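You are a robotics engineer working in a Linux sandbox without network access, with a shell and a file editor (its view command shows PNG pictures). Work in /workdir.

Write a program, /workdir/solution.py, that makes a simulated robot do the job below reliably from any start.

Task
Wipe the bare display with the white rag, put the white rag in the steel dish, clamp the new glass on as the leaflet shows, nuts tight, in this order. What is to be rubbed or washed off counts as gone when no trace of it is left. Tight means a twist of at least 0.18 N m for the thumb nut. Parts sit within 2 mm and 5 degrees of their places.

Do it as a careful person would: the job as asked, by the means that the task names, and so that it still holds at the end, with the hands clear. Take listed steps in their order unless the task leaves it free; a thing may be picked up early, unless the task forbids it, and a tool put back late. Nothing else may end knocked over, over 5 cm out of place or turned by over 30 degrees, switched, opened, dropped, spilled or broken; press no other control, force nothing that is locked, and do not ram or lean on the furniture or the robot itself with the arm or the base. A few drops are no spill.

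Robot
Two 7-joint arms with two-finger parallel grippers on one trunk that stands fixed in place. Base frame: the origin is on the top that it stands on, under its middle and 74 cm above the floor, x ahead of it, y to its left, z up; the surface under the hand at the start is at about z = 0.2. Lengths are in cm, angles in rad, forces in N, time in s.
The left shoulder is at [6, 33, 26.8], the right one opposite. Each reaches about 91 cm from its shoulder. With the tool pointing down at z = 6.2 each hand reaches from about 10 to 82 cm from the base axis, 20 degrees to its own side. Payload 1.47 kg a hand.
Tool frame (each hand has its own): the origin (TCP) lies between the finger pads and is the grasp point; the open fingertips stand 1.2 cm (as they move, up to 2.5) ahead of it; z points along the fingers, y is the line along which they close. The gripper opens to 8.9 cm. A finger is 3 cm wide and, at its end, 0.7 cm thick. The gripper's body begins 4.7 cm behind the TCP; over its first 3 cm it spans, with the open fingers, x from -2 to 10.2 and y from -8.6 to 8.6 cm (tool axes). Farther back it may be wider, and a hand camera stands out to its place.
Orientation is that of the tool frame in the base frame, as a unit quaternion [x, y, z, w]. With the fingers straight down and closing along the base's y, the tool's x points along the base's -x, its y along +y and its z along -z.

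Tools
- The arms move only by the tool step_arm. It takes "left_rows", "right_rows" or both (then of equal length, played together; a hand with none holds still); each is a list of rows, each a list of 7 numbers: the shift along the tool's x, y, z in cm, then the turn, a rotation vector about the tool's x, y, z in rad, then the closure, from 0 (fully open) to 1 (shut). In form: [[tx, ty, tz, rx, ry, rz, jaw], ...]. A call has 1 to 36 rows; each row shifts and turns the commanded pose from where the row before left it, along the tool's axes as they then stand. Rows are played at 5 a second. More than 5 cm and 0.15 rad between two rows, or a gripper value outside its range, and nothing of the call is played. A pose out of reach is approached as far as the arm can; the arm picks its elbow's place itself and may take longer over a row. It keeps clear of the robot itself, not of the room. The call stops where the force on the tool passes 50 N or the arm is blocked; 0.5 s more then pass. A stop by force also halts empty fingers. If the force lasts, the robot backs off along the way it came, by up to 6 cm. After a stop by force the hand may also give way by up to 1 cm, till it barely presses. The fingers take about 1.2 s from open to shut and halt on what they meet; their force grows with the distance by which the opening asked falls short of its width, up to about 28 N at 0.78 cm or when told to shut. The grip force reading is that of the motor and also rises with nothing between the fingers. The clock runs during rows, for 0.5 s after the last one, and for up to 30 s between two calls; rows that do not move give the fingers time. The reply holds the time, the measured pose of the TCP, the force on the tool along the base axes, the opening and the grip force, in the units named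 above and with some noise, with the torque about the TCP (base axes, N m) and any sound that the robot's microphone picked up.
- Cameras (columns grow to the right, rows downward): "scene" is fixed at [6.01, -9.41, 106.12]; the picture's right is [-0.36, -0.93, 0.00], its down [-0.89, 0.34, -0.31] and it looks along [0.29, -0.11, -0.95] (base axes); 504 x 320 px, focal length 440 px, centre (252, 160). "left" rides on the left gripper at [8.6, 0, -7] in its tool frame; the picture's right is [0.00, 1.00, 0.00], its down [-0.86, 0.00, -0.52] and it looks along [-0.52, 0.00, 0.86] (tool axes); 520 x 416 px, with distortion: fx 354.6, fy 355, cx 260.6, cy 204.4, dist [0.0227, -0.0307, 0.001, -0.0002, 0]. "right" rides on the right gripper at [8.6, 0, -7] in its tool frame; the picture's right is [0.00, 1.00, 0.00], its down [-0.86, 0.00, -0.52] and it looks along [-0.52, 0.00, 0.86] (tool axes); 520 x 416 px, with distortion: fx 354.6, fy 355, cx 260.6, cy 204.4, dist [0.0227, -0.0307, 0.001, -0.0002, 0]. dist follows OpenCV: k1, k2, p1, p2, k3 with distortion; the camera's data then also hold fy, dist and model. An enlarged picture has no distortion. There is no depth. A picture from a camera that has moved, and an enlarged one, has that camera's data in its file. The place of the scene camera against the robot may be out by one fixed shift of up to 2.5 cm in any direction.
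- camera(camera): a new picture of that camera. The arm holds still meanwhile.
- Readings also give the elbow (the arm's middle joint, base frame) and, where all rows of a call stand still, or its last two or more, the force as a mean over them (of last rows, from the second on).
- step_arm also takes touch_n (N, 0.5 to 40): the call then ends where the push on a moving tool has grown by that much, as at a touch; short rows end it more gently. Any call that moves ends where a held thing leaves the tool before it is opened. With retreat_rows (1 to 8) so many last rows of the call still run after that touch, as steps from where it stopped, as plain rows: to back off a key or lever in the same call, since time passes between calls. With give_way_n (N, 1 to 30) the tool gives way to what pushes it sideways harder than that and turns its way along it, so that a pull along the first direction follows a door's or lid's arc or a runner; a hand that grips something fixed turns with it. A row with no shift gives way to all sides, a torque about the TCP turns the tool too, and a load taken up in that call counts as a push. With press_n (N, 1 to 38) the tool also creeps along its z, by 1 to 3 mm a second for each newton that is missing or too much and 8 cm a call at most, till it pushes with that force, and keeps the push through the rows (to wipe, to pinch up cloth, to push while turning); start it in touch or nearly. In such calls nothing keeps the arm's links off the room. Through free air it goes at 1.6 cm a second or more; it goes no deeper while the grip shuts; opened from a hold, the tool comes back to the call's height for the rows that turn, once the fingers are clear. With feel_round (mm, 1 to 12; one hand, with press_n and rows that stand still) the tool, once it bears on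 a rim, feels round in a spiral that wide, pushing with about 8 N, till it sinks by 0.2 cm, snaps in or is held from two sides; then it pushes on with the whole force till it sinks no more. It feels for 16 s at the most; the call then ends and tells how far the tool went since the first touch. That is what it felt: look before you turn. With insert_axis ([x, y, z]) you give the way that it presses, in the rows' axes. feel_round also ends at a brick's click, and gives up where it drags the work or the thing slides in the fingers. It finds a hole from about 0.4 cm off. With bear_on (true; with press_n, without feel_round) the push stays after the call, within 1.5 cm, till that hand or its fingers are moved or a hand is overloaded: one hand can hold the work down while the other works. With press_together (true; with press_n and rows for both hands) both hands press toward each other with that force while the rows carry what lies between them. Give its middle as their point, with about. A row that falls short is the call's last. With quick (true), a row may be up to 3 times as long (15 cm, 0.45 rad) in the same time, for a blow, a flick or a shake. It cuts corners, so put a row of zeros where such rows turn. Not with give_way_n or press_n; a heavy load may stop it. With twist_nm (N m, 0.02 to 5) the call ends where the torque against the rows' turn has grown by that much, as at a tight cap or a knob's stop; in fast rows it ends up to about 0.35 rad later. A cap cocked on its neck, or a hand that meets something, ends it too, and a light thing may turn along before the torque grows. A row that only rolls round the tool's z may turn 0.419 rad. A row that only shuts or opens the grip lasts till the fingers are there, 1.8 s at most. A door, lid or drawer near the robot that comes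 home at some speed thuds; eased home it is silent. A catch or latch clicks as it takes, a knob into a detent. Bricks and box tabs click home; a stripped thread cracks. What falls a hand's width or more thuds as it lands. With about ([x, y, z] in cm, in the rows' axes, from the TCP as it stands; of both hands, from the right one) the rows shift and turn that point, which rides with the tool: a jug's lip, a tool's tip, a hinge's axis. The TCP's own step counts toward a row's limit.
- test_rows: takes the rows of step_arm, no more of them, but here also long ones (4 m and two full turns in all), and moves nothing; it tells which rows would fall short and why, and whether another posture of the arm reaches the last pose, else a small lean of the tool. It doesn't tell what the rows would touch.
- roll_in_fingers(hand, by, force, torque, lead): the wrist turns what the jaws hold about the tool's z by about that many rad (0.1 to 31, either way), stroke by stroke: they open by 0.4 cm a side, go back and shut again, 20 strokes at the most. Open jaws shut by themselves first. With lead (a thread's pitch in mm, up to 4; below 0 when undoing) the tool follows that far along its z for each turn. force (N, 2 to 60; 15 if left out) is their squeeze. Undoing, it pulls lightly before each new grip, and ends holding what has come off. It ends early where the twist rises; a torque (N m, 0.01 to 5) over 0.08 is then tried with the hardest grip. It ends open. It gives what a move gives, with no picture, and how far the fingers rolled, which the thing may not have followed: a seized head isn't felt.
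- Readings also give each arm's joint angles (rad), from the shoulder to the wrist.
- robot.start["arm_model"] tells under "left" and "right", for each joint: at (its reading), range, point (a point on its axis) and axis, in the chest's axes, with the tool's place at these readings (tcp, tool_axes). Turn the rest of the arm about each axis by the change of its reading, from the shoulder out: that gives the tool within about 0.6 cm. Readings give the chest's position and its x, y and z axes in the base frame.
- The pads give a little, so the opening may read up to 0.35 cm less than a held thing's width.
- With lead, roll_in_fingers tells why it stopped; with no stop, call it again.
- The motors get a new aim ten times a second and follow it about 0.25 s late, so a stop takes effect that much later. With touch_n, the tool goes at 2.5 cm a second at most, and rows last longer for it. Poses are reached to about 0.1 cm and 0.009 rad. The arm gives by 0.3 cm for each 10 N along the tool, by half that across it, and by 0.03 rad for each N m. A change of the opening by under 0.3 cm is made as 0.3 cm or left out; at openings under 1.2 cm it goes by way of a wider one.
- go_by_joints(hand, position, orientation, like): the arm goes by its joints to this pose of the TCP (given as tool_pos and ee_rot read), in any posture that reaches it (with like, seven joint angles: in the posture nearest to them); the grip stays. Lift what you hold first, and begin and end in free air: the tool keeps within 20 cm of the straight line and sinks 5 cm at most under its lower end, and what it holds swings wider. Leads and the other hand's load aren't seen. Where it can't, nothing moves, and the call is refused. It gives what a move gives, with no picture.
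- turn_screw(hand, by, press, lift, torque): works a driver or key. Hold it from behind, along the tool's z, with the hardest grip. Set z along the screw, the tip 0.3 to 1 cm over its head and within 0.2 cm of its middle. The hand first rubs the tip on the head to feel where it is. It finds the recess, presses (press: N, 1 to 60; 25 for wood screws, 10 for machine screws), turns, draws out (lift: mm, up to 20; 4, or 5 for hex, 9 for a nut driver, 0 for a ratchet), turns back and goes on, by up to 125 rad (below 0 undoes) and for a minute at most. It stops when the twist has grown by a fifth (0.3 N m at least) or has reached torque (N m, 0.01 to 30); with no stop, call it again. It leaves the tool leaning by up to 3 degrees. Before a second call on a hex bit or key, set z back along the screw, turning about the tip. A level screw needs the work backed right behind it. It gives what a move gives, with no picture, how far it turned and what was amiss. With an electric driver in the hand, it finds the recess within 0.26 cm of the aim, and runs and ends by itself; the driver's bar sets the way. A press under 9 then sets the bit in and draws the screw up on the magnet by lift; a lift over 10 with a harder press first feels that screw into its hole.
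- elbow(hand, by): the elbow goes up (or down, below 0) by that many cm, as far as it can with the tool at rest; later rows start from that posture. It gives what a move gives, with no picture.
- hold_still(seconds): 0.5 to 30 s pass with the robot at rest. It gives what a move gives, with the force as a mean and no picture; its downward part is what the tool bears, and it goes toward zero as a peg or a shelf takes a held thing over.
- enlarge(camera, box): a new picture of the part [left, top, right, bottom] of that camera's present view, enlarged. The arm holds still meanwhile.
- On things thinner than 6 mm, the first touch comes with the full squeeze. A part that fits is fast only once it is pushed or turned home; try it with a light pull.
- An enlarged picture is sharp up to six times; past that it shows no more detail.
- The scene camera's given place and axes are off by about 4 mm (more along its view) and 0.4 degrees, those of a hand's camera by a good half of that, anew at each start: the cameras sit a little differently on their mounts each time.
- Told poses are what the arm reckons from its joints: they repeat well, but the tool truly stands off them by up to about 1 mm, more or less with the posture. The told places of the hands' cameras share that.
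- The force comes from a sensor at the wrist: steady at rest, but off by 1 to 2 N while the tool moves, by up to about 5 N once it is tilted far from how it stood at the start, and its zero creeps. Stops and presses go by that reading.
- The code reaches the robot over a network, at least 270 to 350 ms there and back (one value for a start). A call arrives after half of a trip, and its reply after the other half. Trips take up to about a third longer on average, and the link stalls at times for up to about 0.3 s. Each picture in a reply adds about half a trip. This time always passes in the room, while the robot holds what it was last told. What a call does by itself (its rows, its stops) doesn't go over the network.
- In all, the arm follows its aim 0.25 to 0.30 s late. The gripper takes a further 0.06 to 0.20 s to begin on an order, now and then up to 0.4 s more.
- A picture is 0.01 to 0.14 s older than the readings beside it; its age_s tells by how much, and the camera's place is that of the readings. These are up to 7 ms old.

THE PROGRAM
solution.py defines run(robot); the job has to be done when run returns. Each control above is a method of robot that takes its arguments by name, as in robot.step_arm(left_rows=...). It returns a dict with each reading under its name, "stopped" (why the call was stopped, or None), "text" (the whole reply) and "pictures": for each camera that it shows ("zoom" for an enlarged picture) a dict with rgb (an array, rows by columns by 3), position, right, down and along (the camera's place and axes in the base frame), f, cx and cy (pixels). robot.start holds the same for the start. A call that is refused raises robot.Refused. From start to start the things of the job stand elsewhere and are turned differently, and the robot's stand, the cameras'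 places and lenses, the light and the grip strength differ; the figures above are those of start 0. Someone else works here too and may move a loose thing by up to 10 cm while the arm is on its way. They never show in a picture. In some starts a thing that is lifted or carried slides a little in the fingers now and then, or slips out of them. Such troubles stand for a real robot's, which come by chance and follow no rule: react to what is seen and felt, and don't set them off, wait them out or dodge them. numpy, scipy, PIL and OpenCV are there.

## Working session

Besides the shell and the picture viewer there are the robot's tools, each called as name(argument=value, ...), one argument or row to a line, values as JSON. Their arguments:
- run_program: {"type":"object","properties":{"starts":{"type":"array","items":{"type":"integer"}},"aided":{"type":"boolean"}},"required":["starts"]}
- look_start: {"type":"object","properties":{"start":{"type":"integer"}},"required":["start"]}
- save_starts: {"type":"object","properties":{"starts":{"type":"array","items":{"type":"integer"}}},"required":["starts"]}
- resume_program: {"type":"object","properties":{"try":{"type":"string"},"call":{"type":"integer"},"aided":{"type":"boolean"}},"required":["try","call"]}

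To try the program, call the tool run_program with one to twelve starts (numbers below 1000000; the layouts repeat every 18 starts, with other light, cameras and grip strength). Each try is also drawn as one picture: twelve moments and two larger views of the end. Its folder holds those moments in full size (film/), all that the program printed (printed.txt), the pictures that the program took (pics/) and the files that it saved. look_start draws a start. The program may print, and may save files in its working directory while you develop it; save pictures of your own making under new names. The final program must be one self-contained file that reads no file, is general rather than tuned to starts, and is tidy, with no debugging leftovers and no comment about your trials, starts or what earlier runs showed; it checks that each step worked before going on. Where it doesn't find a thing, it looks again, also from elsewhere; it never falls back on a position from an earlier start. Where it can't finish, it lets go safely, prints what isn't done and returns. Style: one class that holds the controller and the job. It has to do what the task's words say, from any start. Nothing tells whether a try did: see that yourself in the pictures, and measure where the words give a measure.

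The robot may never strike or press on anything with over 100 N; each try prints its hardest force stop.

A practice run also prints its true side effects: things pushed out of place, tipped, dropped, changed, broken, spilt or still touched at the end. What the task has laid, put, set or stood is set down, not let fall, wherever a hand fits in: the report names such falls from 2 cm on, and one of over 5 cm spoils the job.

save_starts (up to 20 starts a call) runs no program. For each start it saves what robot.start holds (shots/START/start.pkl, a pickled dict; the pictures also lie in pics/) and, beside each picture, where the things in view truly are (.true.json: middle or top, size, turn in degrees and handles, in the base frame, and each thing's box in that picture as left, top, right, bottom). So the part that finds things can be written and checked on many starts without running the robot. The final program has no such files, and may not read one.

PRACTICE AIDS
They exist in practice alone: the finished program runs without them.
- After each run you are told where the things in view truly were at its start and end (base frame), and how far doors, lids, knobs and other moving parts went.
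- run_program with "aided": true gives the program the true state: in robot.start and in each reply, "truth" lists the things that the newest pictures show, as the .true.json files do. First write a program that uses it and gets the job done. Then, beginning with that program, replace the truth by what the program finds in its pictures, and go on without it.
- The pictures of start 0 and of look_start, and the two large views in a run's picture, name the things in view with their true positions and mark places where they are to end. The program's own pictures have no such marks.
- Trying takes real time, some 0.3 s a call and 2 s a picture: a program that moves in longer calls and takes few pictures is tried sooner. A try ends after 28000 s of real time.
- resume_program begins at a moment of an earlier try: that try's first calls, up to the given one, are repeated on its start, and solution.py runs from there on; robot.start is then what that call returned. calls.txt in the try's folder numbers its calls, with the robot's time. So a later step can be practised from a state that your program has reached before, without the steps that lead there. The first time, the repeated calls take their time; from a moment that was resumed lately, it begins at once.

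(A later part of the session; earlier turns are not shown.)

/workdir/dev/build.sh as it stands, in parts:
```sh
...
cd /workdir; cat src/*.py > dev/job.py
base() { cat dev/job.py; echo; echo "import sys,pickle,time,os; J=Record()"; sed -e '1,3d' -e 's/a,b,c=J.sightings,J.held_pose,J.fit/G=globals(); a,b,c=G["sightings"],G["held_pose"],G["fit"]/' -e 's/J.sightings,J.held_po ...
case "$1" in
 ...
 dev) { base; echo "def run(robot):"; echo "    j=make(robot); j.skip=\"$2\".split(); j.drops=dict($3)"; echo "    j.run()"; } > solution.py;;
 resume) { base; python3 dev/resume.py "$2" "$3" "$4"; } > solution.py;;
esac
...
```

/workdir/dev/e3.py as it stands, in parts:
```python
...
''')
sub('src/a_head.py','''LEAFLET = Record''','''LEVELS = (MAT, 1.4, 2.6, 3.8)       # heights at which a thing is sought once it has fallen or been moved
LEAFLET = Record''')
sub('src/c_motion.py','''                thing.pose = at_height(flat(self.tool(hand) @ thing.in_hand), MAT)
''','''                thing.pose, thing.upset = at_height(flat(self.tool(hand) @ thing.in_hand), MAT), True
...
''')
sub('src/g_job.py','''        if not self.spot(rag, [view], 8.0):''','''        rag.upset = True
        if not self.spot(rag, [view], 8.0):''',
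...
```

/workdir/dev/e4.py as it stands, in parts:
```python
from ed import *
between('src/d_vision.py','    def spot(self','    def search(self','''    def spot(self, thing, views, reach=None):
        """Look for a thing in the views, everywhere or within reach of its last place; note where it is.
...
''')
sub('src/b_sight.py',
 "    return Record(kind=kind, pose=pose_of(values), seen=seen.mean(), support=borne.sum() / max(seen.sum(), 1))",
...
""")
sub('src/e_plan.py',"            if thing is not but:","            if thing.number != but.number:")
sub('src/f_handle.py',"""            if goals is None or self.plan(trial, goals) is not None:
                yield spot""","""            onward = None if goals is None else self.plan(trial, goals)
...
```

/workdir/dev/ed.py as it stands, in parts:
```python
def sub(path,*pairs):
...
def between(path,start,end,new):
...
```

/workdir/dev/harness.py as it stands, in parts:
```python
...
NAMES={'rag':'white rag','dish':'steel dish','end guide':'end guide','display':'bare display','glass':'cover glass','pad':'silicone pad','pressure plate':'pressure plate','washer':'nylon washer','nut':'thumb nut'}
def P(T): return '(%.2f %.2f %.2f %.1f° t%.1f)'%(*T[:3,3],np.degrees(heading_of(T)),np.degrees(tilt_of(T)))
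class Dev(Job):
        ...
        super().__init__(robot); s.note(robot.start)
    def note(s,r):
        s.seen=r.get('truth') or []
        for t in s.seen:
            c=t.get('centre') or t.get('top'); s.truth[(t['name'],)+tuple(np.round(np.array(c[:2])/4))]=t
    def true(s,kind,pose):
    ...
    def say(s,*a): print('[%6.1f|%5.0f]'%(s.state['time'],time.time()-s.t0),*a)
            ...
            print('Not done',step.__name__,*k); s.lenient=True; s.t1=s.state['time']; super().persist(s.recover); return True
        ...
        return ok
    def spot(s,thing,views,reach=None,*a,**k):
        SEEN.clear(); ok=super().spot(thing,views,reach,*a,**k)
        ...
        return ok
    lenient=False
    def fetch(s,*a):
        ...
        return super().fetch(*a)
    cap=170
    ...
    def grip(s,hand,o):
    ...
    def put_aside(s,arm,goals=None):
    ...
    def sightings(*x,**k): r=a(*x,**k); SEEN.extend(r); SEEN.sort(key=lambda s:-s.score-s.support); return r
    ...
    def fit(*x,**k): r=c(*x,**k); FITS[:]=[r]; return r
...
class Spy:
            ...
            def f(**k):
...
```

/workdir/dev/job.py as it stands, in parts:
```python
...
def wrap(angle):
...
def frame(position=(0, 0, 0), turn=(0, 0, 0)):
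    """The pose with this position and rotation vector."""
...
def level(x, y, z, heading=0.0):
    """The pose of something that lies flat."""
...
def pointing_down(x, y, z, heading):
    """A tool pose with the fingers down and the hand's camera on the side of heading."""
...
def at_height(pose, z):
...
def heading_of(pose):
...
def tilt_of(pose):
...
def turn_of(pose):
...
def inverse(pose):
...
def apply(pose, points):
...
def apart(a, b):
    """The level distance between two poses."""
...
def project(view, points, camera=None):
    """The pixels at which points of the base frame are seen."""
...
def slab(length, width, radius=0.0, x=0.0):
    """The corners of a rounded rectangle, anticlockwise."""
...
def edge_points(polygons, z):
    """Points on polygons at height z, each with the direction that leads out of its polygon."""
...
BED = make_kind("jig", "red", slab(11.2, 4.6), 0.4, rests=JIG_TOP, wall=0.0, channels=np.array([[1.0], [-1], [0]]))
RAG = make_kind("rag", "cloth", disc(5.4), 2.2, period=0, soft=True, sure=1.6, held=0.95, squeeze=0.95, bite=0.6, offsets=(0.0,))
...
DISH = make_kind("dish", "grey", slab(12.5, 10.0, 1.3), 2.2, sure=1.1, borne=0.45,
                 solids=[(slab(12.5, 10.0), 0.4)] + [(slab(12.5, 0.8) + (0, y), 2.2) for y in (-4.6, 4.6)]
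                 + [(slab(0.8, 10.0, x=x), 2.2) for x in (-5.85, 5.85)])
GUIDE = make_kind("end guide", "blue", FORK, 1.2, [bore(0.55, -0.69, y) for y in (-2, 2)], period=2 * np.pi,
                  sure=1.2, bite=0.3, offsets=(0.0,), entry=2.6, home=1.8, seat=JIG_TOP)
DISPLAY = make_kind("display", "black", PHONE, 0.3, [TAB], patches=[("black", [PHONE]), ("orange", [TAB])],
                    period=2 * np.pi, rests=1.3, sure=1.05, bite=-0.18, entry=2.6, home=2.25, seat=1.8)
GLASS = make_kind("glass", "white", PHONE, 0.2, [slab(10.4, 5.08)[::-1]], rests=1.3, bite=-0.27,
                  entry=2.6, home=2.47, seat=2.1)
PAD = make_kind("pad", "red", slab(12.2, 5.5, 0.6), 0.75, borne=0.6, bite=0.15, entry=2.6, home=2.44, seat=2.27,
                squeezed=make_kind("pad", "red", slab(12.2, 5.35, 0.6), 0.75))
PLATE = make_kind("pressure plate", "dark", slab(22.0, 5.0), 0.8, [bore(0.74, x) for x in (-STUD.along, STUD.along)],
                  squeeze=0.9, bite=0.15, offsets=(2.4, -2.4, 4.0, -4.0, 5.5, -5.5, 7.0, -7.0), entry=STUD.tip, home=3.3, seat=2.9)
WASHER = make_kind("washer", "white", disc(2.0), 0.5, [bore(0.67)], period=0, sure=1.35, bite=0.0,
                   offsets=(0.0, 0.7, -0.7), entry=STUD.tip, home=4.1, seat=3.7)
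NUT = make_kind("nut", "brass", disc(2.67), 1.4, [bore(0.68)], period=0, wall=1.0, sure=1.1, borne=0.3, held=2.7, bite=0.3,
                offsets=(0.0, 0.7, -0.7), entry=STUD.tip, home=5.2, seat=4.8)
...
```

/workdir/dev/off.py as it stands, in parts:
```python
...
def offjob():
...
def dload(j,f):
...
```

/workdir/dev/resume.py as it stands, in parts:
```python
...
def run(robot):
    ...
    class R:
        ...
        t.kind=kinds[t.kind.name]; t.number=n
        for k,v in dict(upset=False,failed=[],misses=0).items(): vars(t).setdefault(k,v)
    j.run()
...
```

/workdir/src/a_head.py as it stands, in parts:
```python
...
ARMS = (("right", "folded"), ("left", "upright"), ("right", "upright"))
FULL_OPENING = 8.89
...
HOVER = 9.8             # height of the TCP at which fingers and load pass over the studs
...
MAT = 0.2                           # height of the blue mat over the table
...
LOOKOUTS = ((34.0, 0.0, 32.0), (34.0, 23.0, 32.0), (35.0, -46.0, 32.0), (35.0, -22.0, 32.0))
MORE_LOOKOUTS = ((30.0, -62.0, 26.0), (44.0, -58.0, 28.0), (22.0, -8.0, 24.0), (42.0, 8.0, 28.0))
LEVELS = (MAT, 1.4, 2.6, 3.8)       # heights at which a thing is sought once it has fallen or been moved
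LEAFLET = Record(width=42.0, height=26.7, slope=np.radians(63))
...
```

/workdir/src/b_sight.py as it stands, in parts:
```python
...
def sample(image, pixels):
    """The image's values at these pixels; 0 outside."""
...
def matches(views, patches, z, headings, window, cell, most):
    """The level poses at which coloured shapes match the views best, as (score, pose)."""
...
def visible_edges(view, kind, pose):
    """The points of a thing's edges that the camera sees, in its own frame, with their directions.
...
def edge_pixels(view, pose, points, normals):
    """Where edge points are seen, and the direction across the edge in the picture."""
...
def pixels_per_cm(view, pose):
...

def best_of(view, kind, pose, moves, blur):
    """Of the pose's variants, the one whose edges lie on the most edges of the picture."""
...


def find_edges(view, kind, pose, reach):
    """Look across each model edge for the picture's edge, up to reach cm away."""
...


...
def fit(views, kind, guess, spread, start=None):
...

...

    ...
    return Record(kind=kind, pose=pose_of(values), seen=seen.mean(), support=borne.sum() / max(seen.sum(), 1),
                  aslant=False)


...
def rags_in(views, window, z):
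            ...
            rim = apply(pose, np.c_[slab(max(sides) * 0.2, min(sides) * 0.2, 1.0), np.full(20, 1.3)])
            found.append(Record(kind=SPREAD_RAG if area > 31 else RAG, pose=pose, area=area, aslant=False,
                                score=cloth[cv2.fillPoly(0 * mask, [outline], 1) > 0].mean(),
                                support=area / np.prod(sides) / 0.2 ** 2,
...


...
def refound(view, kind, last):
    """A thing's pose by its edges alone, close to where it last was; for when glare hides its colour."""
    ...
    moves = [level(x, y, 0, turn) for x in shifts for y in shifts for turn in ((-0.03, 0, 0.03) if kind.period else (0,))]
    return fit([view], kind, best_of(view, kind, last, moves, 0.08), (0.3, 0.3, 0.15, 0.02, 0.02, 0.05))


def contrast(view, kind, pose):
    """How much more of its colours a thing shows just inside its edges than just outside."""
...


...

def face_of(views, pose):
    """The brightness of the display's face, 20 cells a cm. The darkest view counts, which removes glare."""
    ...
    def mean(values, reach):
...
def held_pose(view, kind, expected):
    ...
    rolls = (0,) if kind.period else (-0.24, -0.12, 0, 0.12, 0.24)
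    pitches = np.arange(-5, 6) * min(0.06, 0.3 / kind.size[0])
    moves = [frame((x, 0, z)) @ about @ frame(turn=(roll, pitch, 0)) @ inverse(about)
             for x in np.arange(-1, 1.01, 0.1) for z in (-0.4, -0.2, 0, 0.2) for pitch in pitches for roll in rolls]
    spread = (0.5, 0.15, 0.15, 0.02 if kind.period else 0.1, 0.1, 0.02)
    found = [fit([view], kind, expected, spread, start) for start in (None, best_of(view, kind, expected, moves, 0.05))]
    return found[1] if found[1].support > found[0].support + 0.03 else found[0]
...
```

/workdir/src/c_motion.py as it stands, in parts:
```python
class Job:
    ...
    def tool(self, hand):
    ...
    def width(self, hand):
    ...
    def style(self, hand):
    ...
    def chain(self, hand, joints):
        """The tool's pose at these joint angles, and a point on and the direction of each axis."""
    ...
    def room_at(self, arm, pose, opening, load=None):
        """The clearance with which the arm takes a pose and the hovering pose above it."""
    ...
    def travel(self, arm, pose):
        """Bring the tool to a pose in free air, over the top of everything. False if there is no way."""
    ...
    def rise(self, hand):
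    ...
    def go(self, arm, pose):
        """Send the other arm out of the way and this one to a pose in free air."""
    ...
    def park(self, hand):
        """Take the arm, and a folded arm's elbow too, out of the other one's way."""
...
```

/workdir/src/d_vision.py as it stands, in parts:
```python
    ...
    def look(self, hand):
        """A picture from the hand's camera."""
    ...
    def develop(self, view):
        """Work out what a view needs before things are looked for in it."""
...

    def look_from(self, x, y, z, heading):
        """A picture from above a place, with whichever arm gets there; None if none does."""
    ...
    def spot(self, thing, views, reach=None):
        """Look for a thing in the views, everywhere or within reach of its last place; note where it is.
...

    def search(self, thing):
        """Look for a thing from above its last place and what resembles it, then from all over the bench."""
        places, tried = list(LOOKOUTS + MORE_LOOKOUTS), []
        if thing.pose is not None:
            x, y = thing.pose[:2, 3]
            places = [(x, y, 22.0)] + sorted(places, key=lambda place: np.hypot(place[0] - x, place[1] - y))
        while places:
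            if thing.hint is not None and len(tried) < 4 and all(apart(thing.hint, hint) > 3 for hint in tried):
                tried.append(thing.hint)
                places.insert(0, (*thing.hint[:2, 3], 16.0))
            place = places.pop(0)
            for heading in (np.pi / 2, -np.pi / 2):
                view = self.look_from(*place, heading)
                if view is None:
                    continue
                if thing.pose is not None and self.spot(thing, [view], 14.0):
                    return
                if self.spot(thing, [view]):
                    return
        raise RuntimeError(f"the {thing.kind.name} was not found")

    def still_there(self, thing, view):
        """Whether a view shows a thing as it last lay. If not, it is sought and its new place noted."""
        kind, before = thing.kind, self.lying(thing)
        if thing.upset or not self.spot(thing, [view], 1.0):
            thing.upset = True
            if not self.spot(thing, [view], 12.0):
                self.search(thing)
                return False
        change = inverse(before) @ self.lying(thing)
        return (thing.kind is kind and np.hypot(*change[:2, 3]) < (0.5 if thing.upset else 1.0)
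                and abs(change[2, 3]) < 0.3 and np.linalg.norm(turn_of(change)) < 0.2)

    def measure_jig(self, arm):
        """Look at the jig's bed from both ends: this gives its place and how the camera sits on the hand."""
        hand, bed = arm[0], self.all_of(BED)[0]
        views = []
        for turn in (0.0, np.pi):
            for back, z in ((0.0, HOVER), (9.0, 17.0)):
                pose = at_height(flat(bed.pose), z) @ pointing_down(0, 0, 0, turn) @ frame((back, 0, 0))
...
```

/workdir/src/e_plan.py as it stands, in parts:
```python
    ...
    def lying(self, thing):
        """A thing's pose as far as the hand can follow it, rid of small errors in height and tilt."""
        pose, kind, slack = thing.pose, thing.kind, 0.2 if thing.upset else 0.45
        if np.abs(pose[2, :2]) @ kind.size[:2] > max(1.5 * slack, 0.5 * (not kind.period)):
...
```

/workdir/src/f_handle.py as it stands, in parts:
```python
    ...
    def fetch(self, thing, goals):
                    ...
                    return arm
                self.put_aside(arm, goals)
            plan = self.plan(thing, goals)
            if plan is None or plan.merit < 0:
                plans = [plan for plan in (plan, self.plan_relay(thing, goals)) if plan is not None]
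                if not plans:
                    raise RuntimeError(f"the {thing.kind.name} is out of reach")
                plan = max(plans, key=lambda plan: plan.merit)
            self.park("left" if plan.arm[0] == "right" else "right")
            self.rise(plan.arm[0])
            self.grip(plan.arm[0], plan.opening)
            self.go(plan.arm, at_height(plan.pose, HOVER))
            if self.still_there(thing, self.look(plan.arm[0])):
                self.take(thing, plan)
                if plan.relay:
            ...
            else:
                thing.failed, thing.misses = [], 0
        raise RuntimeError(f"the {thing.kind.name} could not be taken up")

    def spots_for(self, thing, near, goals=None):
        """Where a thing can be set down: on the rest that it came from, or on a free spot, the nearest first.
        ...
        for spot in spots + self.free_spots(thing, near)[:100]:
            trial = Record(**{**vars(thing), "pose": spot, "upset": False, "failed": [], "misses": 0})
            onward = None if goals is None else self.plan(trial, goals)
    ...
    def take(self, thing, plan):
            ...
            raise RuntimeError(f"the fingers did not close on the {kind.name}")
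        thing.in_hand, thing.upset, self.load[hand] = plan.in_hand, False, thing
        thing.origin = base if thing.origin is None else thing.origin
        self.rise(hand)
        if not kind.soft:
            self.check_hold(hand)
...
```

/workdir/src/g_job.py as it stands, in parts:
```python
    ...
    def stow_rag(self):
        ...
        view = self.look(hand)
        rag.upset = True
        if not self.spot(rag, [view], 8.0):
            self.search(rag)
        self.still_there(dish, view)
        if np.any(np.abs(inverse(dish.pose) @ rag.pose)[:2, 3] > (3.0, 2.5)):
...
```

View /workdir/dev/m.png

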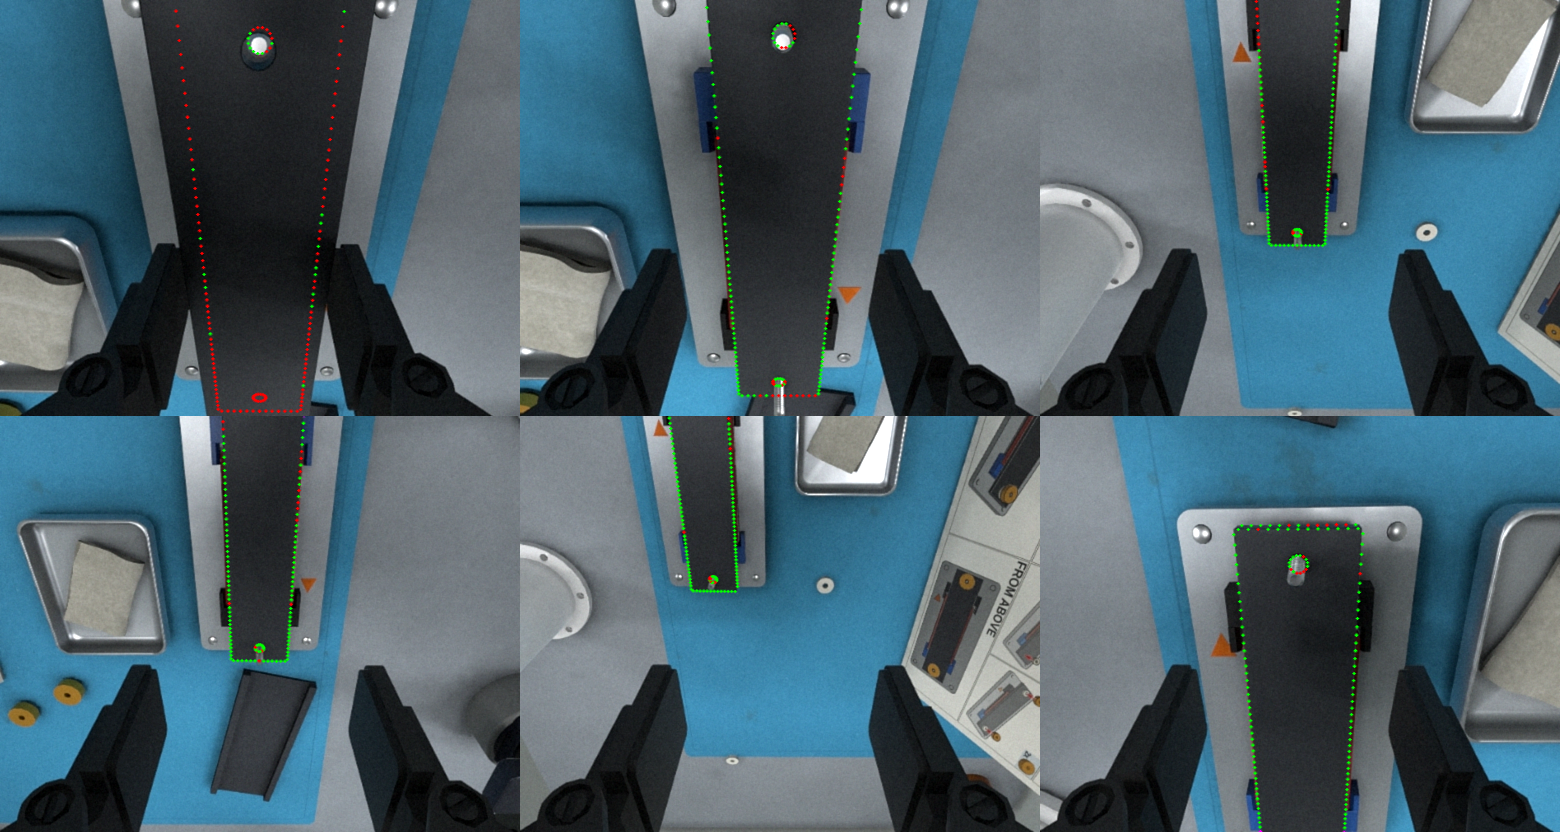

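```bash
cd /workdir && cat > dev/e5.py <<'E'
from ed import *
between('src/d_vision.py','    def look_from(self','    def measure_jig(self','''    def look_from(self, x, y, z, heading, centred=False):
        """A picture from above a place, with whichever arm gets there; None if none does.

        The camera is on the side of heading, or nearly. If centred, the place is in the picture's middle.
        """
        for turn in (0.0, 0.8, -0.8, 1.6, -1.6):
            pose = pointing_down(x, y, z, heading + turn) @ frame((centred * (z / 2 - 5.1), 0, 0))
            for arm in sorted(ARMS, key=lambda arm: (arm[0] == "left") != (y > -10)):
                load = self.load[arm[0]]
                if load is not None and arm[1] != self.style(arm[0]):
                    continue
                if self.room_at(arm, pose, self.width(arm[0]), load) > 0.5:
                    self.park("left" if arm[0] == "right" else "right")
                    if self.travel(arm, pose):
                        if load is None and self.width(arm[0]) < 6:
                            self.grip(arm[0], FULL_OPENING)
                        return self.look(arm[0])
        return None

    # ------------------------------------------------------------------ finding things

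    def survey(self):
        """Look over the bench and note where the leaflet, the mat and the things of the job are."""
        views = [view for view in (self.look_from(*place, np.pi / 2) for place in LOOKOUTS) if view]
        if not views:
            raise RuntimeError("the bench could not be looked over")
        foot = [("grey", [slab(LEAFLET.width, 2.0) + (0, 1)])]
        score, pose = matches(views, foot, MAT, np.radians(np.arange(-125, -54, 2.0)), (36, -70, 66, 20), 0.25, 1)[0]
        self.leaflet = at_height(pose, 0.0) if score > 0.3 else None
        self.overview = [self.develop(view) for view in views]
        kinds = (BED, DISH, RAG, DISPLAY, GLASS, GUIDE, PAD, PLATE, WASHER, WASHER, NUT, NUT)
        self.things = [Record(number=number, kind=kind, pose=None, origin=None, upset=False, examined=False,
                              searches=0, failed=[], misses=0) for number, kind in enumerate(kinds)]
        for thing in self.things:
            self.note(thing, sightings(self.overview, thing.kind, most=1 + len(self.taken_places(thing))))
        for thing in self.things:
            if thing.pose is None:
                self.search(thing)
        display, glass = (self.all_of(kind)[0].pose for kind in (DISPLAY, GLASS))
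        self.rest = level(*(display[:3, 3] + glass[:3, 3]) / 2, heading_of(display) + np.pi / 2)

    def all_of(self, kind):
        return [thing for thing in self.things if thing.kind.name == kind.name]

    def taken_places(self, thing):
        """The poses of the things that it could be taken for: its twin, and in the open all of its colour."""
        return [other.pose for other in self.things if other is not thing and other.pose is not None
                and other.kind.patches[0][0] == thing.kind.patches[0][0]
                and (other.kind.name == thing.kind.name or not thing.upset)]

    def note(self, thing, found):
        """Take the best of these sightings as a thing's place, if it is good enough; returns whether it is."""
        found = [seen for seen in found if seen.seen > 0.4 and seen.score + seen.support > seen.kind.sure
                 and all(apart(seen.pose, pose) > 1.5 for pose in self.taken_places(thing))]
        if found:
            best = max(found, key=lambda seen: seen.score + seen.support)
            turn = 0.0 if thing.pose is None else wrap(heading_of(thing.pose) - heading_of(best.pose))
            period = best.kind.period
            thing.pose = best.pose @ level(0, 0, 0, round(turn / period) * period if period else turn)
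            thing.kind, thing.upset = best.kind, False
        return bool(found)

    def search(self, thing, view=None):
        """Look for a thing in a view, then from above its last place, then from all over the bench."""
        places, tried = list(LOOKOUTS + MORE_LOOKOUTS), self.taken_places(thing)
        if thing.pose is not None:
            x, y = thing.pose[:2, 3]
            places = [(x, y, 24.0)] + sorted(places, key=lambda place: np.hypot(place[0] - x, place[1] - y))
        thing.searches += 1
        views = (self.look_from(*place, heading) for place in places for heading in (np.pi / 2, -np.pi / 2))
        for view in filter(None, itertools.chain([view], views)):
            for seen in sightings([view], thing.kind, most=3):
                if seen.score > 0.45 and seen.seen > 0.3 and all(apart(seen.pose, pose) > 2.5 for pose in tried):
                    tried.append(seen.pose)
                    if len(tried) < 12 and self.examine(thing, seen.pose):
                        return
        raise RuntimeError(f"the {thing.kind.name} was not found")

    def examine(self, thing, place):
        """Look at a place from two sides; if the thing is there, note how it lies. Returns whether it is."""
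        kind, views = thing.kind, []
        heading = heading_of(place) + thing.searches * 0.8 - 0.8
        for _ in range(2):
            view = self.look_from(*place[:2, 3], 11.0 + 0.45 * kind.size[0], heading, centred=True)
            if view is not None:
                views.append(view)
                heading = heading_of(view.tool) + np.pi
        if not views:
            return False
        if kind.soft or not thing.upset:
            return self.note(thing, sightings(views, kind, place, 4.0))
        found = [tumbled(views, kind, pose) for pose in rough_poses(views, kind, place)]
        thing.examined = self.note(thing, [seen for seen in found if seen.support > kind.borne])
        return thing.examined

    def confirm(self, thing, view):
        """Whether a view shows a thing close to its last place, which is then noted afresh."""
        kind = thing.kind
        if kind.soft:
            return self.note(thing, sightings([view], kind, thing.pose, 1.0))
        again = refound(view, kind, thing.pose)
        if thing.examined:
            return again.support > kind.borne and apart(again.pose, thing.pose) < 0.4
        seen = sightings([view], kind, thing.pose, 1.0, any_turn=False)[0]
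        sure = seen.score + seen.support > kind.sure
        if again.support > max(0.8, seen.support + 0.05 if sure else 0):
            seen, again.score = again, 1.0
        return self.note(thing, [seen])

    def still_there(self, thing, view):
        """Whether a thing lies as it last did. If the view doesn't show it there, it is sought."""
        kind, before = thing.kind, self.lying(thing)
        if not self.confirm(thing, view):
            thing.upset = True
            self.search(thing, view)
        change = inverse(before) @ self.lying(thing)
        return (thing.kind is kind and np.hypot(*change[:2, 3]) < (0.5 if thing.examined else 1.0)
                and abs(change[2, 3]) < 0.3 and np.linalg.norm(turn_of(change)) < 0.2)

''')
sub('src/b_sight.py',
 ",\n                  aslant=False)",")",
 "pose=pose, area=area, aslant=False,\n","pose=pose, area=area,\n")
between('src/b_sight.py','def best_of(','def find_edges(','''def best_of(views, kind, pose, moves, blur):
    """Of the pose's variants, the one whose edges lie on the most edges of the pictures."""
    poses, merits = pose @ np.array(moves), 0
    for view in views:
        points, normals, crease = visible_edges(view, kind, pose)
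        across = edge_pixels(view, pose, points, normals)[1]
        sigma = max(1.0, blur * pixels_per_cm(view, pose))
        smooth = cv2.GaussianBlur(view.rgb, (0, 0), sigma)
        scale = sigma * 2.5 / (smooth.mean(2, keepdims=True) + 15) * view.free[..., None]
        right, down = (cv2.Sobel(smooth, -1, dx, 1 - dx, scale=1 / 8) * scale for dx in (1, 0))
        pixels = project(view, points @ poses[:, :3, :3].transpose(0, 2, 1) + poses[:, None, :3, 3])
        step = np.linalg.norm(sample(right, pixels) * across[:, :1] + sample(down, pixels) * across[:, 1:], axis=-1)
        merits += step / (step + 0.4) @ np.where(crease, 0.5, 1.0)
    return poses[merits.argmax()]


''')
between('src/b_sight.py','def contrast(','def face_of(','''def contrast(views, kind, pose):
    """How much more of its colours a thing shows just inside its edges than just outside."""
    steps = []
    for view, (colour, polygons) in itertools.product(views, kind.patches):
        points, normals = edge_points(polygons, kind.size[2])
        inside, outside = (sample(view.colours[colour], project(view, apply(pose, points + depth * normals))).mean()
                           for depth in (-0.2, 0.4))
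        steps.append(inside - outside)
    return float(np.mean(steps))


def rough_poses(views, kind, near):
    """Level poses at several heights about a place that match the views from two sides best."""
    half = 4 + np.hypot(*kind.size[:2]) / 2
    window = (*(near[:2, 3] - half), *(near[:2, 3] + half))
    headings = np.arange(0, kind.period, 0.7 / kind.size[0]) if kind.period else [0.0]
    found = [(score, at_height(pose, z)) for z in LEVELS
             for score, pose in matches(views, kind.patches, z + kind.size[2], headings, window, half / 70, 1)]
    return [pose for _, pose in sorted(found, key=lambda match: -match[0])[:4]]


def tumbled(views, kind, pose):
    """The pose of a thing that may lie aslant or on top of others, from a rough guess."""
    chance = np.random.default_rng(0)
    spread = np.array([0.4, 0.4, 0.5, 0.16, min(0.16, 1.2 / kind.size[0]), 0.06])
    for scale in (1.0, 1.0, 0.8, 0.6, 0.45, 0.3, 0.2, 0.12):
        moves = [frame(step[:3], step[3:]) for step in chance.normal(size=(400, 6)) * scale * spread]
        pose = best_of(views, kind, pose, [np.eye(4), *moves], (0.03 + 0.22 * scale) * min(1.0, kind.size[1] / 5))
    pose = max((pose, pose @ level(0, 0, 0, np.pi)), key=lambda either: contrast(views, kind, either))
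    seen = fit(views, kind, pose, (0.3, 0.3, 0.3, 0.05, 0.05, 0.05))
    seen.score = contrast(views, kind, seen.pose)
    return seen


''')
sub('src/b_sight.py',"best_of(view, kind, last,","best_of([view], kind, last,","best_of(view, kind, expected,","best_of([view], kind, expected,",
 "    pitches = np.arange(-5, 6) * min(0.06, 0.3 / kind.size[0])\n","    pitches = np.arange(-8, 9) * min(0.05, 0.3 / kind.size[0])\n")
sub('src/a_head.py',"LEVELS = (MAT, 1.4, 2.6, 3.8)       #","LEVELS = np.arange(MAT, 5.1, 0.8)   #")
sub('src/e_plan.py',"0.2 if thing.upset else 0.45","0.2 if thing.examined else 0.45")
sub('src/f_handle.py',
 """                self.put_aside(arm, goals)
            plan = self.plan(thing, goals)
""","""                self.put_aside(arm, goals)
            if thing.upset:
                self.search(thing)
            plan = self.plan(thing, goals)
""",
 """            self.park("left" if plan.arm[0] == "right" else "right")
            self.rise(plan.arm[0])
            self.grip(plan.arm[0], plan.opening)
            self.go(plan.arm, at_height(plan.pose, HOVER))
            if self.still_there(thing, self.look(plan.arm[0])):
""","""            self.approach(plan)
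            if self.still_there(thing, self.look(plan.arm[0])):
                self.approach(plan)
""",
 "    def spots_for(self",'''    def approach(self, plan):
        """Hover over a planned grasp with the fingers open for it."""
        hand = plan.arm[0]
        if self.opening[hand] != plan.opening:
            self.rise(hand)
            self.grip(hand, plan.opening)
        self.go(plan.arm, at_height(plan.pose, HOVER))

    def spots_for(self''',
 '"pose": spot, "upset": False,','"pose": spot,',
 "thing.in_hand, thing.upset, self.load[hand] = plan.in_hand, False, thing","thing.in_hand, thing.examined, self.load[hand] = plan.in_hand, False, thing",
 "        thing.origin = base if","        thing.failed, thing.misses = [], 0\n        thing.origin = base if")
sub('src/c_motion.py',"""        self.rise(hand)
        if style != self.style(hand) and not""","""        if style == self.style(hand) and np.allclose(self.aim[hand], pose):
            return True
        self.rise(hand)
        if style != self.style(hand) and not""")
sub('src/g_job.py',"""        rag.upset = True
        if not self.spot(rag, [view], 8.0):
            self.search(rag)
""","""        if not self.note(rag, sightings([view], RAG, rag.pose, 8.0)):
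            self.search(rag)
""")
between('dev/harness.py',"    def spot(s,thing","    lenient=False","""    def note(s,thing,found=None):
        if found is None: return s.note_truth(thing)
        ok=super().note(thing,found); found=sorted(found,key=lambda x:-x.score-x.support); who=sys._getframe(1).f_code.co_name
        s.say('  '+who,s.count,thing.kind.name,ok,P(thing.pose) if thing.pose is not None else None,' '.join('%.2f+%.2f/%.2f'%(x.score,x.support,x.seen) for x in found[:3]),[round(x.area) for x in found if hasattr(x,'area')] or '',s.true(thing.kind,thing.pose) if who!='survey' and thing.pose is not None else '')
        return ok
    def confirm(s,thing,view):
        ok=super().confirm(thing,view)
        if thing.examined: f=FITS[-1]; s.say('  verify',s.count,ok,P(f.pose),'%.2f/%.2f'%(f.support,f.seen))
        return ok
    def search(s,thing,view=None):
        if s.drops and s.state['time']-s.t1>s.cap: raise RuntimeError('time')
        return super().search(thing,view)
""")
sub('dev/harness.py',"    def note(s,r):","    def note_truth(s,r):")
sub('dev/resume.py',"dict(upset=False,failed=[],misses=0)","dict(upset=False,examined=False,searches=0,failed=[],misses=0)")
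E
cd dev && python3 e5.py && cd .. && sh dev/build.sh dev && grep -n "spot(\|hint" src/*.py; cat > dev/m7.py <<'E'
from off import *
import time
j=offjob(); j.mat=slab(200,200)
C=[('027',411,(44,46),PLATE),('027',411,(43,47),PLATE),('027',411,(45,46),PLATE),('026',303,(23,24),GLASS),('026',307,(23,24),GLASS),('026',313,(19,20),DISPLAY),('026',314,(25,26),GLASS),('026',305,(30,31),PAD),('024',141,(30,31),DISPLAY),('027',411,(84,85),WASHER),('027',406,(25,26),GUIDE)]
for b,run,ns,kind in C:
    V=[dload(j,glob.glob(f'/workdir/runs/{b}_start{run}/v{n:03d}_*')[0]) for n in ns]; v=V[-1]
    t=[t for t in v.now if t['name']==NAMES[kind.name]]
    t=min(t,key=lambda t:np.hypot(*(np.array(t['centre'][:2])-v.tool[:2,3]))); t0=time.time()
    g=sightings(V[:1],kind,most=3); t1=time.time()
    F=[tumbled(V,kind,p) for p in rough_poses(V,kind,g[0].pose)]; b=max(F,key=lambda s:s.score+s.support)
    c=b.pose@frame((0,0,kind.size[2]/2))
    print(run,ns,kind.name,' '.join('%.2f@%.1f'%(s.score,np.hypot(*(s.pose[:2,3]-t['centre'][:2]))) for s in g),'|',' '.join('%.2f+%.2f'%(s.score,s.support) for s in F),(c[:3,3]-t['centre']).round(2),'tilt %.0f/%s'%(np.degrees(tilt_of(c)),t['tilt']),'%.1f %.1fs'%(t1-t0,time.time()-t1))
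E
cd dev && python3 m7.py
```

```text
411 (44, 46) pressure plate 0.58@2.0 0.50@3.7 0.49@5.8 | 0.53+0.76 0.55+0.75 0.54+0.68 0.39+0.60 [ 0.19 -0.08  0.49] tilt 4/0 2.3 5.1s
411 (43, 47) pressure plate 0.73@26.6 0.67@28.5 0.66@30.5 | 0.03+0.37 0.07+0.31 0.03+0.26 0.23+0.39 [ 0.05  8.17 -0.36] tilt 12/0 2.2 5.2s
411 (45, 46) pressure plate 0.58@2.1 0.48@4.6 0.47@0.2 | 0.50+0.66 0.57+0.84 0.54+0.67 0.54+0.70 [ 0.07  0.04 -0.04] tilt 1/0 2.2 4.9s
303 (23, 24) glass 0.38@30.3 0.38@28.5 0.38@32.2 | -0.05+0.50 -0.04+0.48 0.01+0.52 0.03+0.29 [ 16.22 -12.66  -1.13] tilt 56/30 0.9 3.3s
307 (23, 24) glass 0.55@0.1 0.34@2.7 0.34@6.0 | 0.84+0.69 0.83+0.72 0.83+0.68 -0.11+0.47 [-0.    0.02  0.27] tilt 11/14 0.8 3.3s
313 (19, 20) display 0.49@0.5 0.23@2.1 0.22@11.3 | 0.74+0.88 0.74+0.88 0.74+0.88 0.74+0.83 [ 0.03 -0.    0.03] tilt 2/2 4.0 8.5s
314 (25, 26) glass 0.34@0.4 0.27@8.1 0.27@5.6 | 0.92+1.00 0.92+1.00 0.92+1.00 0.15+0.46 [ 0.1  -0.14  0.05] tilt 6/6 0.8 3.4s
305 (30, 31) pad 0.78@0.5 0.64@2.5 0.56@1.2 | 0.99+1.00 0.98+1.00 0.98+1.00 0.98+1.00 [-0.06  0.13 -0.07] tilt 30/30 0.9 3.2s
141 (30, 31) display 0.68@1.1 0.44@12.5 0.41@2.4 | 0.88+0.88 0.88+0.88 0.88+0.88 0.88+0.87 [ 0.03  0.08 -0.06] tilt 10/9 4.0 7.8s
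411 (84, 85) washer 0.88@0.1 0.29@98.6 0.27@103.3 | 1.00+0.68 1.00+0.66 1.00+0.90 1.00+0.91 [ 0.06  0.02 -0.02] tilt 2/0 0.1 1.1s
406 (25, 26) end guide 0.74@0.2 0.48@2.1 0.45@2.2 | 0.82+0.93 0.81+0.93 0.81+0.93 0.82+0.93 [-0.08  0.07  0.01] tilt 1/0 1.1 2.1s
```

```bash
cd /workdir && cat > dev/e6.py <<'E'
from ed import *
between('src/d_vision.py','    def search(self','    def confirm(self','''    def search(self, thing):
        """Look for a thing about its last place, then all over the bench, the nearer parts first."""
        places, tried = list(LOOKOUTS + MORE_LOOKOUTS), self.taken_places(thing)
        thing.searches += 1
        if thing.pose is not None:
            if self.examine(thing, thing.pose):
                return
            x, y = thing.pose[:2, 3]
            places = [(x, y, 24.0)] + sorted(places, key=lambda place: np.hypot(place[0] - x, place[1] - y))
        views = (self.look_from(*place, heading) for place in places for heading in (np.pi / 2, -np.pi / 2))
        for view in filter(None, views):
            for seen in sightings([view], thing.kind, most=3):
                if seen.score > 0.45 and seen.seen > 0.3 and all(apart(seen.pose, pose) > 4 for pose in tried):
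                    tried.append(seen.pose)
                    if len(tried) < 12 and self.examine(thing, seen.pose):
                        return
        raise RuntimeError(f"the {thing.kind.name} was not found")

    def examine(self, thing, place, again=True):
        """Look at a place from two sides; if the thing is about, note how it lies. Returns whether it is."""
        kind, views = thing.kind, []
        heading = heading_of(place) + 0.8 * (thing.searches - 1)
        for _ in range(2):
            view = self.look_from(*place[:2, 3], 11.0 + 0.45 * kind.size[0], heading, centred=True)
            if view is not None:
                views.append(view)
                heading = heading_of(view.tool) + np.pi
        if not views:
            return False
        if kind.soft or not thing.upset:
            return self.note(thing, sightings(views, kind, place, 11.0, 1 + len(self.taken_places(thing))))
        guesses = rough_poses(views, kind, place, self.taken_places(thing))
        if again and guesses and apart(guesses[0], place) > 3.5:
            return self.examine(thing, guesses[0], again=False)
        found = [seen for pose in guesses for seen in tumbled(views, kind, pose) if seen.support > kind.borne]
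        thing.examined = self.note(thing, found)
        return thing.examined

''')
sub('src/d_vision.py',"            self.search(thing, view)\n","            self.search(thing)\n")
between('src/b_sight.py','def rough_poses(','def face_of(','''def rough_poses(views, kind, near, taken):
    """Level poses at several heights about a place that match the views best, away from places that are taken."""
    half = 9 + np.hypot(*kind.size[:2]) / 2
    window, cell = (*(near[:2, 3] - half), *(near[:2, 3] + half)), min(0.2, kind.size[1] / 16)
    headings = np.arange(0, kind.period, 0.7 / kind.size[0]) if kind.period else [0.0]
    found = [(score, at_height(pose, z)) for z in LEVELS
             for score, pose in matches(views, kind.patches, z + kind.size[2], headings, window, cell, 1 + len(taken))
             if score > 0.2 and all(apart(pose, other) > 2.5 for other in taken)]
    return [pose for _, pose in sorted(found, key=lambda match: 0.02 * apart(match[1], near) - match[0])[:4]]


def tumbled(views, kind, guess):
    """Two sightings from a rough pose: one that is level, and one that may be aslant, which counts for less."""
    chance, pose = np.random.default_rng(0), guess
    spread = np.array([0.4, 0.4, 0.5, 0.16, min(0.16, 1.2 / kind.size[0]), 0.06])
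    for scale in (1.0, 1.0, 0.8, 0.6, 0.45, 0.3, 0.2, 0.12):
        moves = [frame(step[:3], step[3:]) for step in chance.normal(size=(400, 6)) * scale * spread]
        pose = best_of(views, kind, pose, [np.eye(4), *moves], (0.03 + 0.22 * scale) * min(1.0, kind.size[1] / 5))
    for start, play, doubt in ((guess, 0.001, 0.0), (pose, 0.05, 0.05)):
        start = max((start, start @ level(0, 0, 0, np.pi)), key=lambda either: contrast(views, kind, either))
        seen = fit(views, kind, start, (0.3, 0.3, 0.3, play, play, 0.05))
        seen.score = contrast(views, kind, seen.pose) - doubt
        yield seen


''')
sub('dev/harness.py',"def search(s,thing,view=None):","def search(s,thing):","super().search(thing,view)","super().search(thing)")
sub('dev/m7.py',"F=[tumbled(V,kind,p) for p in rough_poses(V,kind,g[0].pose)]","F=[s for p in rough_poses(V,kind,level(t['centre'][0]+2,t['centre'][1]-2,0),[]) for s in tumbled(V,kind,p)]",
 "g=sightings(V[:1],kind,most=3)","g=[]")
E
cd dev && python3 e6.py && cd .. && sh dev/build.sh dev "wipe_display stow_rag turn_nut secure_nut" "guide=0.6,display=1,glass=1,pad=0.6,plate=0.8,washer=0.4,nut=1" && cd dev && python3 m7.py
```

```text
411 (44, 46) pressure plate  | 0.59+0.83 0.46+0.74 0.56+0.60 0.47+0.74 0.29+0.45 0.35+0.43 0.61+0.82 0.46+0.74 [0.06 0.12 0.09] tilt 0/0 0.0 5.7s
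411 (43, 47) pressure plate  | 0.61+0.77 0.53+0.70 0.55+0.66 0.55+0.83 0.36+0.48 0.55+0.81 0.51+0.37 0.53+0.67 [0.1  0.13 0.06] tilt 4/0 0.0 6.3s
411 (45, 46) pressure plate  | 0.57+0.84 0.46+0.65 0.54+0.68 0.52+0.85 0.49+0.61 0.53+0.82 0.27+0.40 0.48+0.66 [ 0.07  0.07 -0.04] tilt 0/0 0.0 6.4s
303 (23, 24) glass  | 0.14+0.26 0.07+0.38 0.17+0.24 -0.18+0.36 0.11+0.25 -0.12+0.39 0.15+0.18 -0.06+0.38 [ 1.62 -7.57  3.48] tilt 11/30 0.0 3.0s
307 (23, 24) glass  | 0.65+0.51 0.79+0.68 0.62+0.49 0.79+0.68 0.51+0.38 0.79+0.72 0.19+0.18 0.01+0.26 [0.   0.04 0.28] tilt 12/14 0.0 3.0s
313 (19, 20) display  | 0.74+0.84 0.69+0.83 0.74+0.81 0.69+0.88 0.57+0.46 0.69+0.88 0.46+0.33 0.69+0.88 [ 0.02  0.02 -0.  ] tilt 0/2 0.0 6.3s
314 (25, 26) glass  | 0.87+0.82 0.87+1.00 0.87+0.81 0.87+1.00 0.52+0.29 0.87+1.00 0.34+0.51 0.35+0.45 [ 0.1  -0.14  0.05] tilt 6/6 0.0 2.8s
305 (30, 31) pad  | 0.76+0.55 0.76+0.56 0.75+0.56 0.93+1.00 0.48+0.26 0.93+1.00 0.51+0.45 0.93+1.00 [-0.06  0.12 -0.05] tilt 30/30 0.0 2.6s
141 (30, 31) display  | 0.87+0.52 0.83+0.88 0.77+0.68 0.83+0.87 0.59+0.24 0.83+0.88 0.65+0.32 0.83+0.88 [ 0.04  0.09 -0.11] tilt 8/9 0.0 6.1s
411 (84, 85) washer  | 1.00+0.89 0.95+0.66 1.00+0.89 0.95+0.65 0.99+0.45 0.95+0.91 0.88+0.30 0.95+0.89 [0.09 0.03 0.04] tilt 0/0 0.0 1.1s
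406 (25, 26) end guide  | 0.81+0.93 0.77+0.93 0.42+0.28 0.77+0.93 0.36+0.26 0.77+0.93 0.20+0.24 0.76+0.93 [-0.07  0.07 -0.  ] tilt 0/0 0.0 1.8s
```

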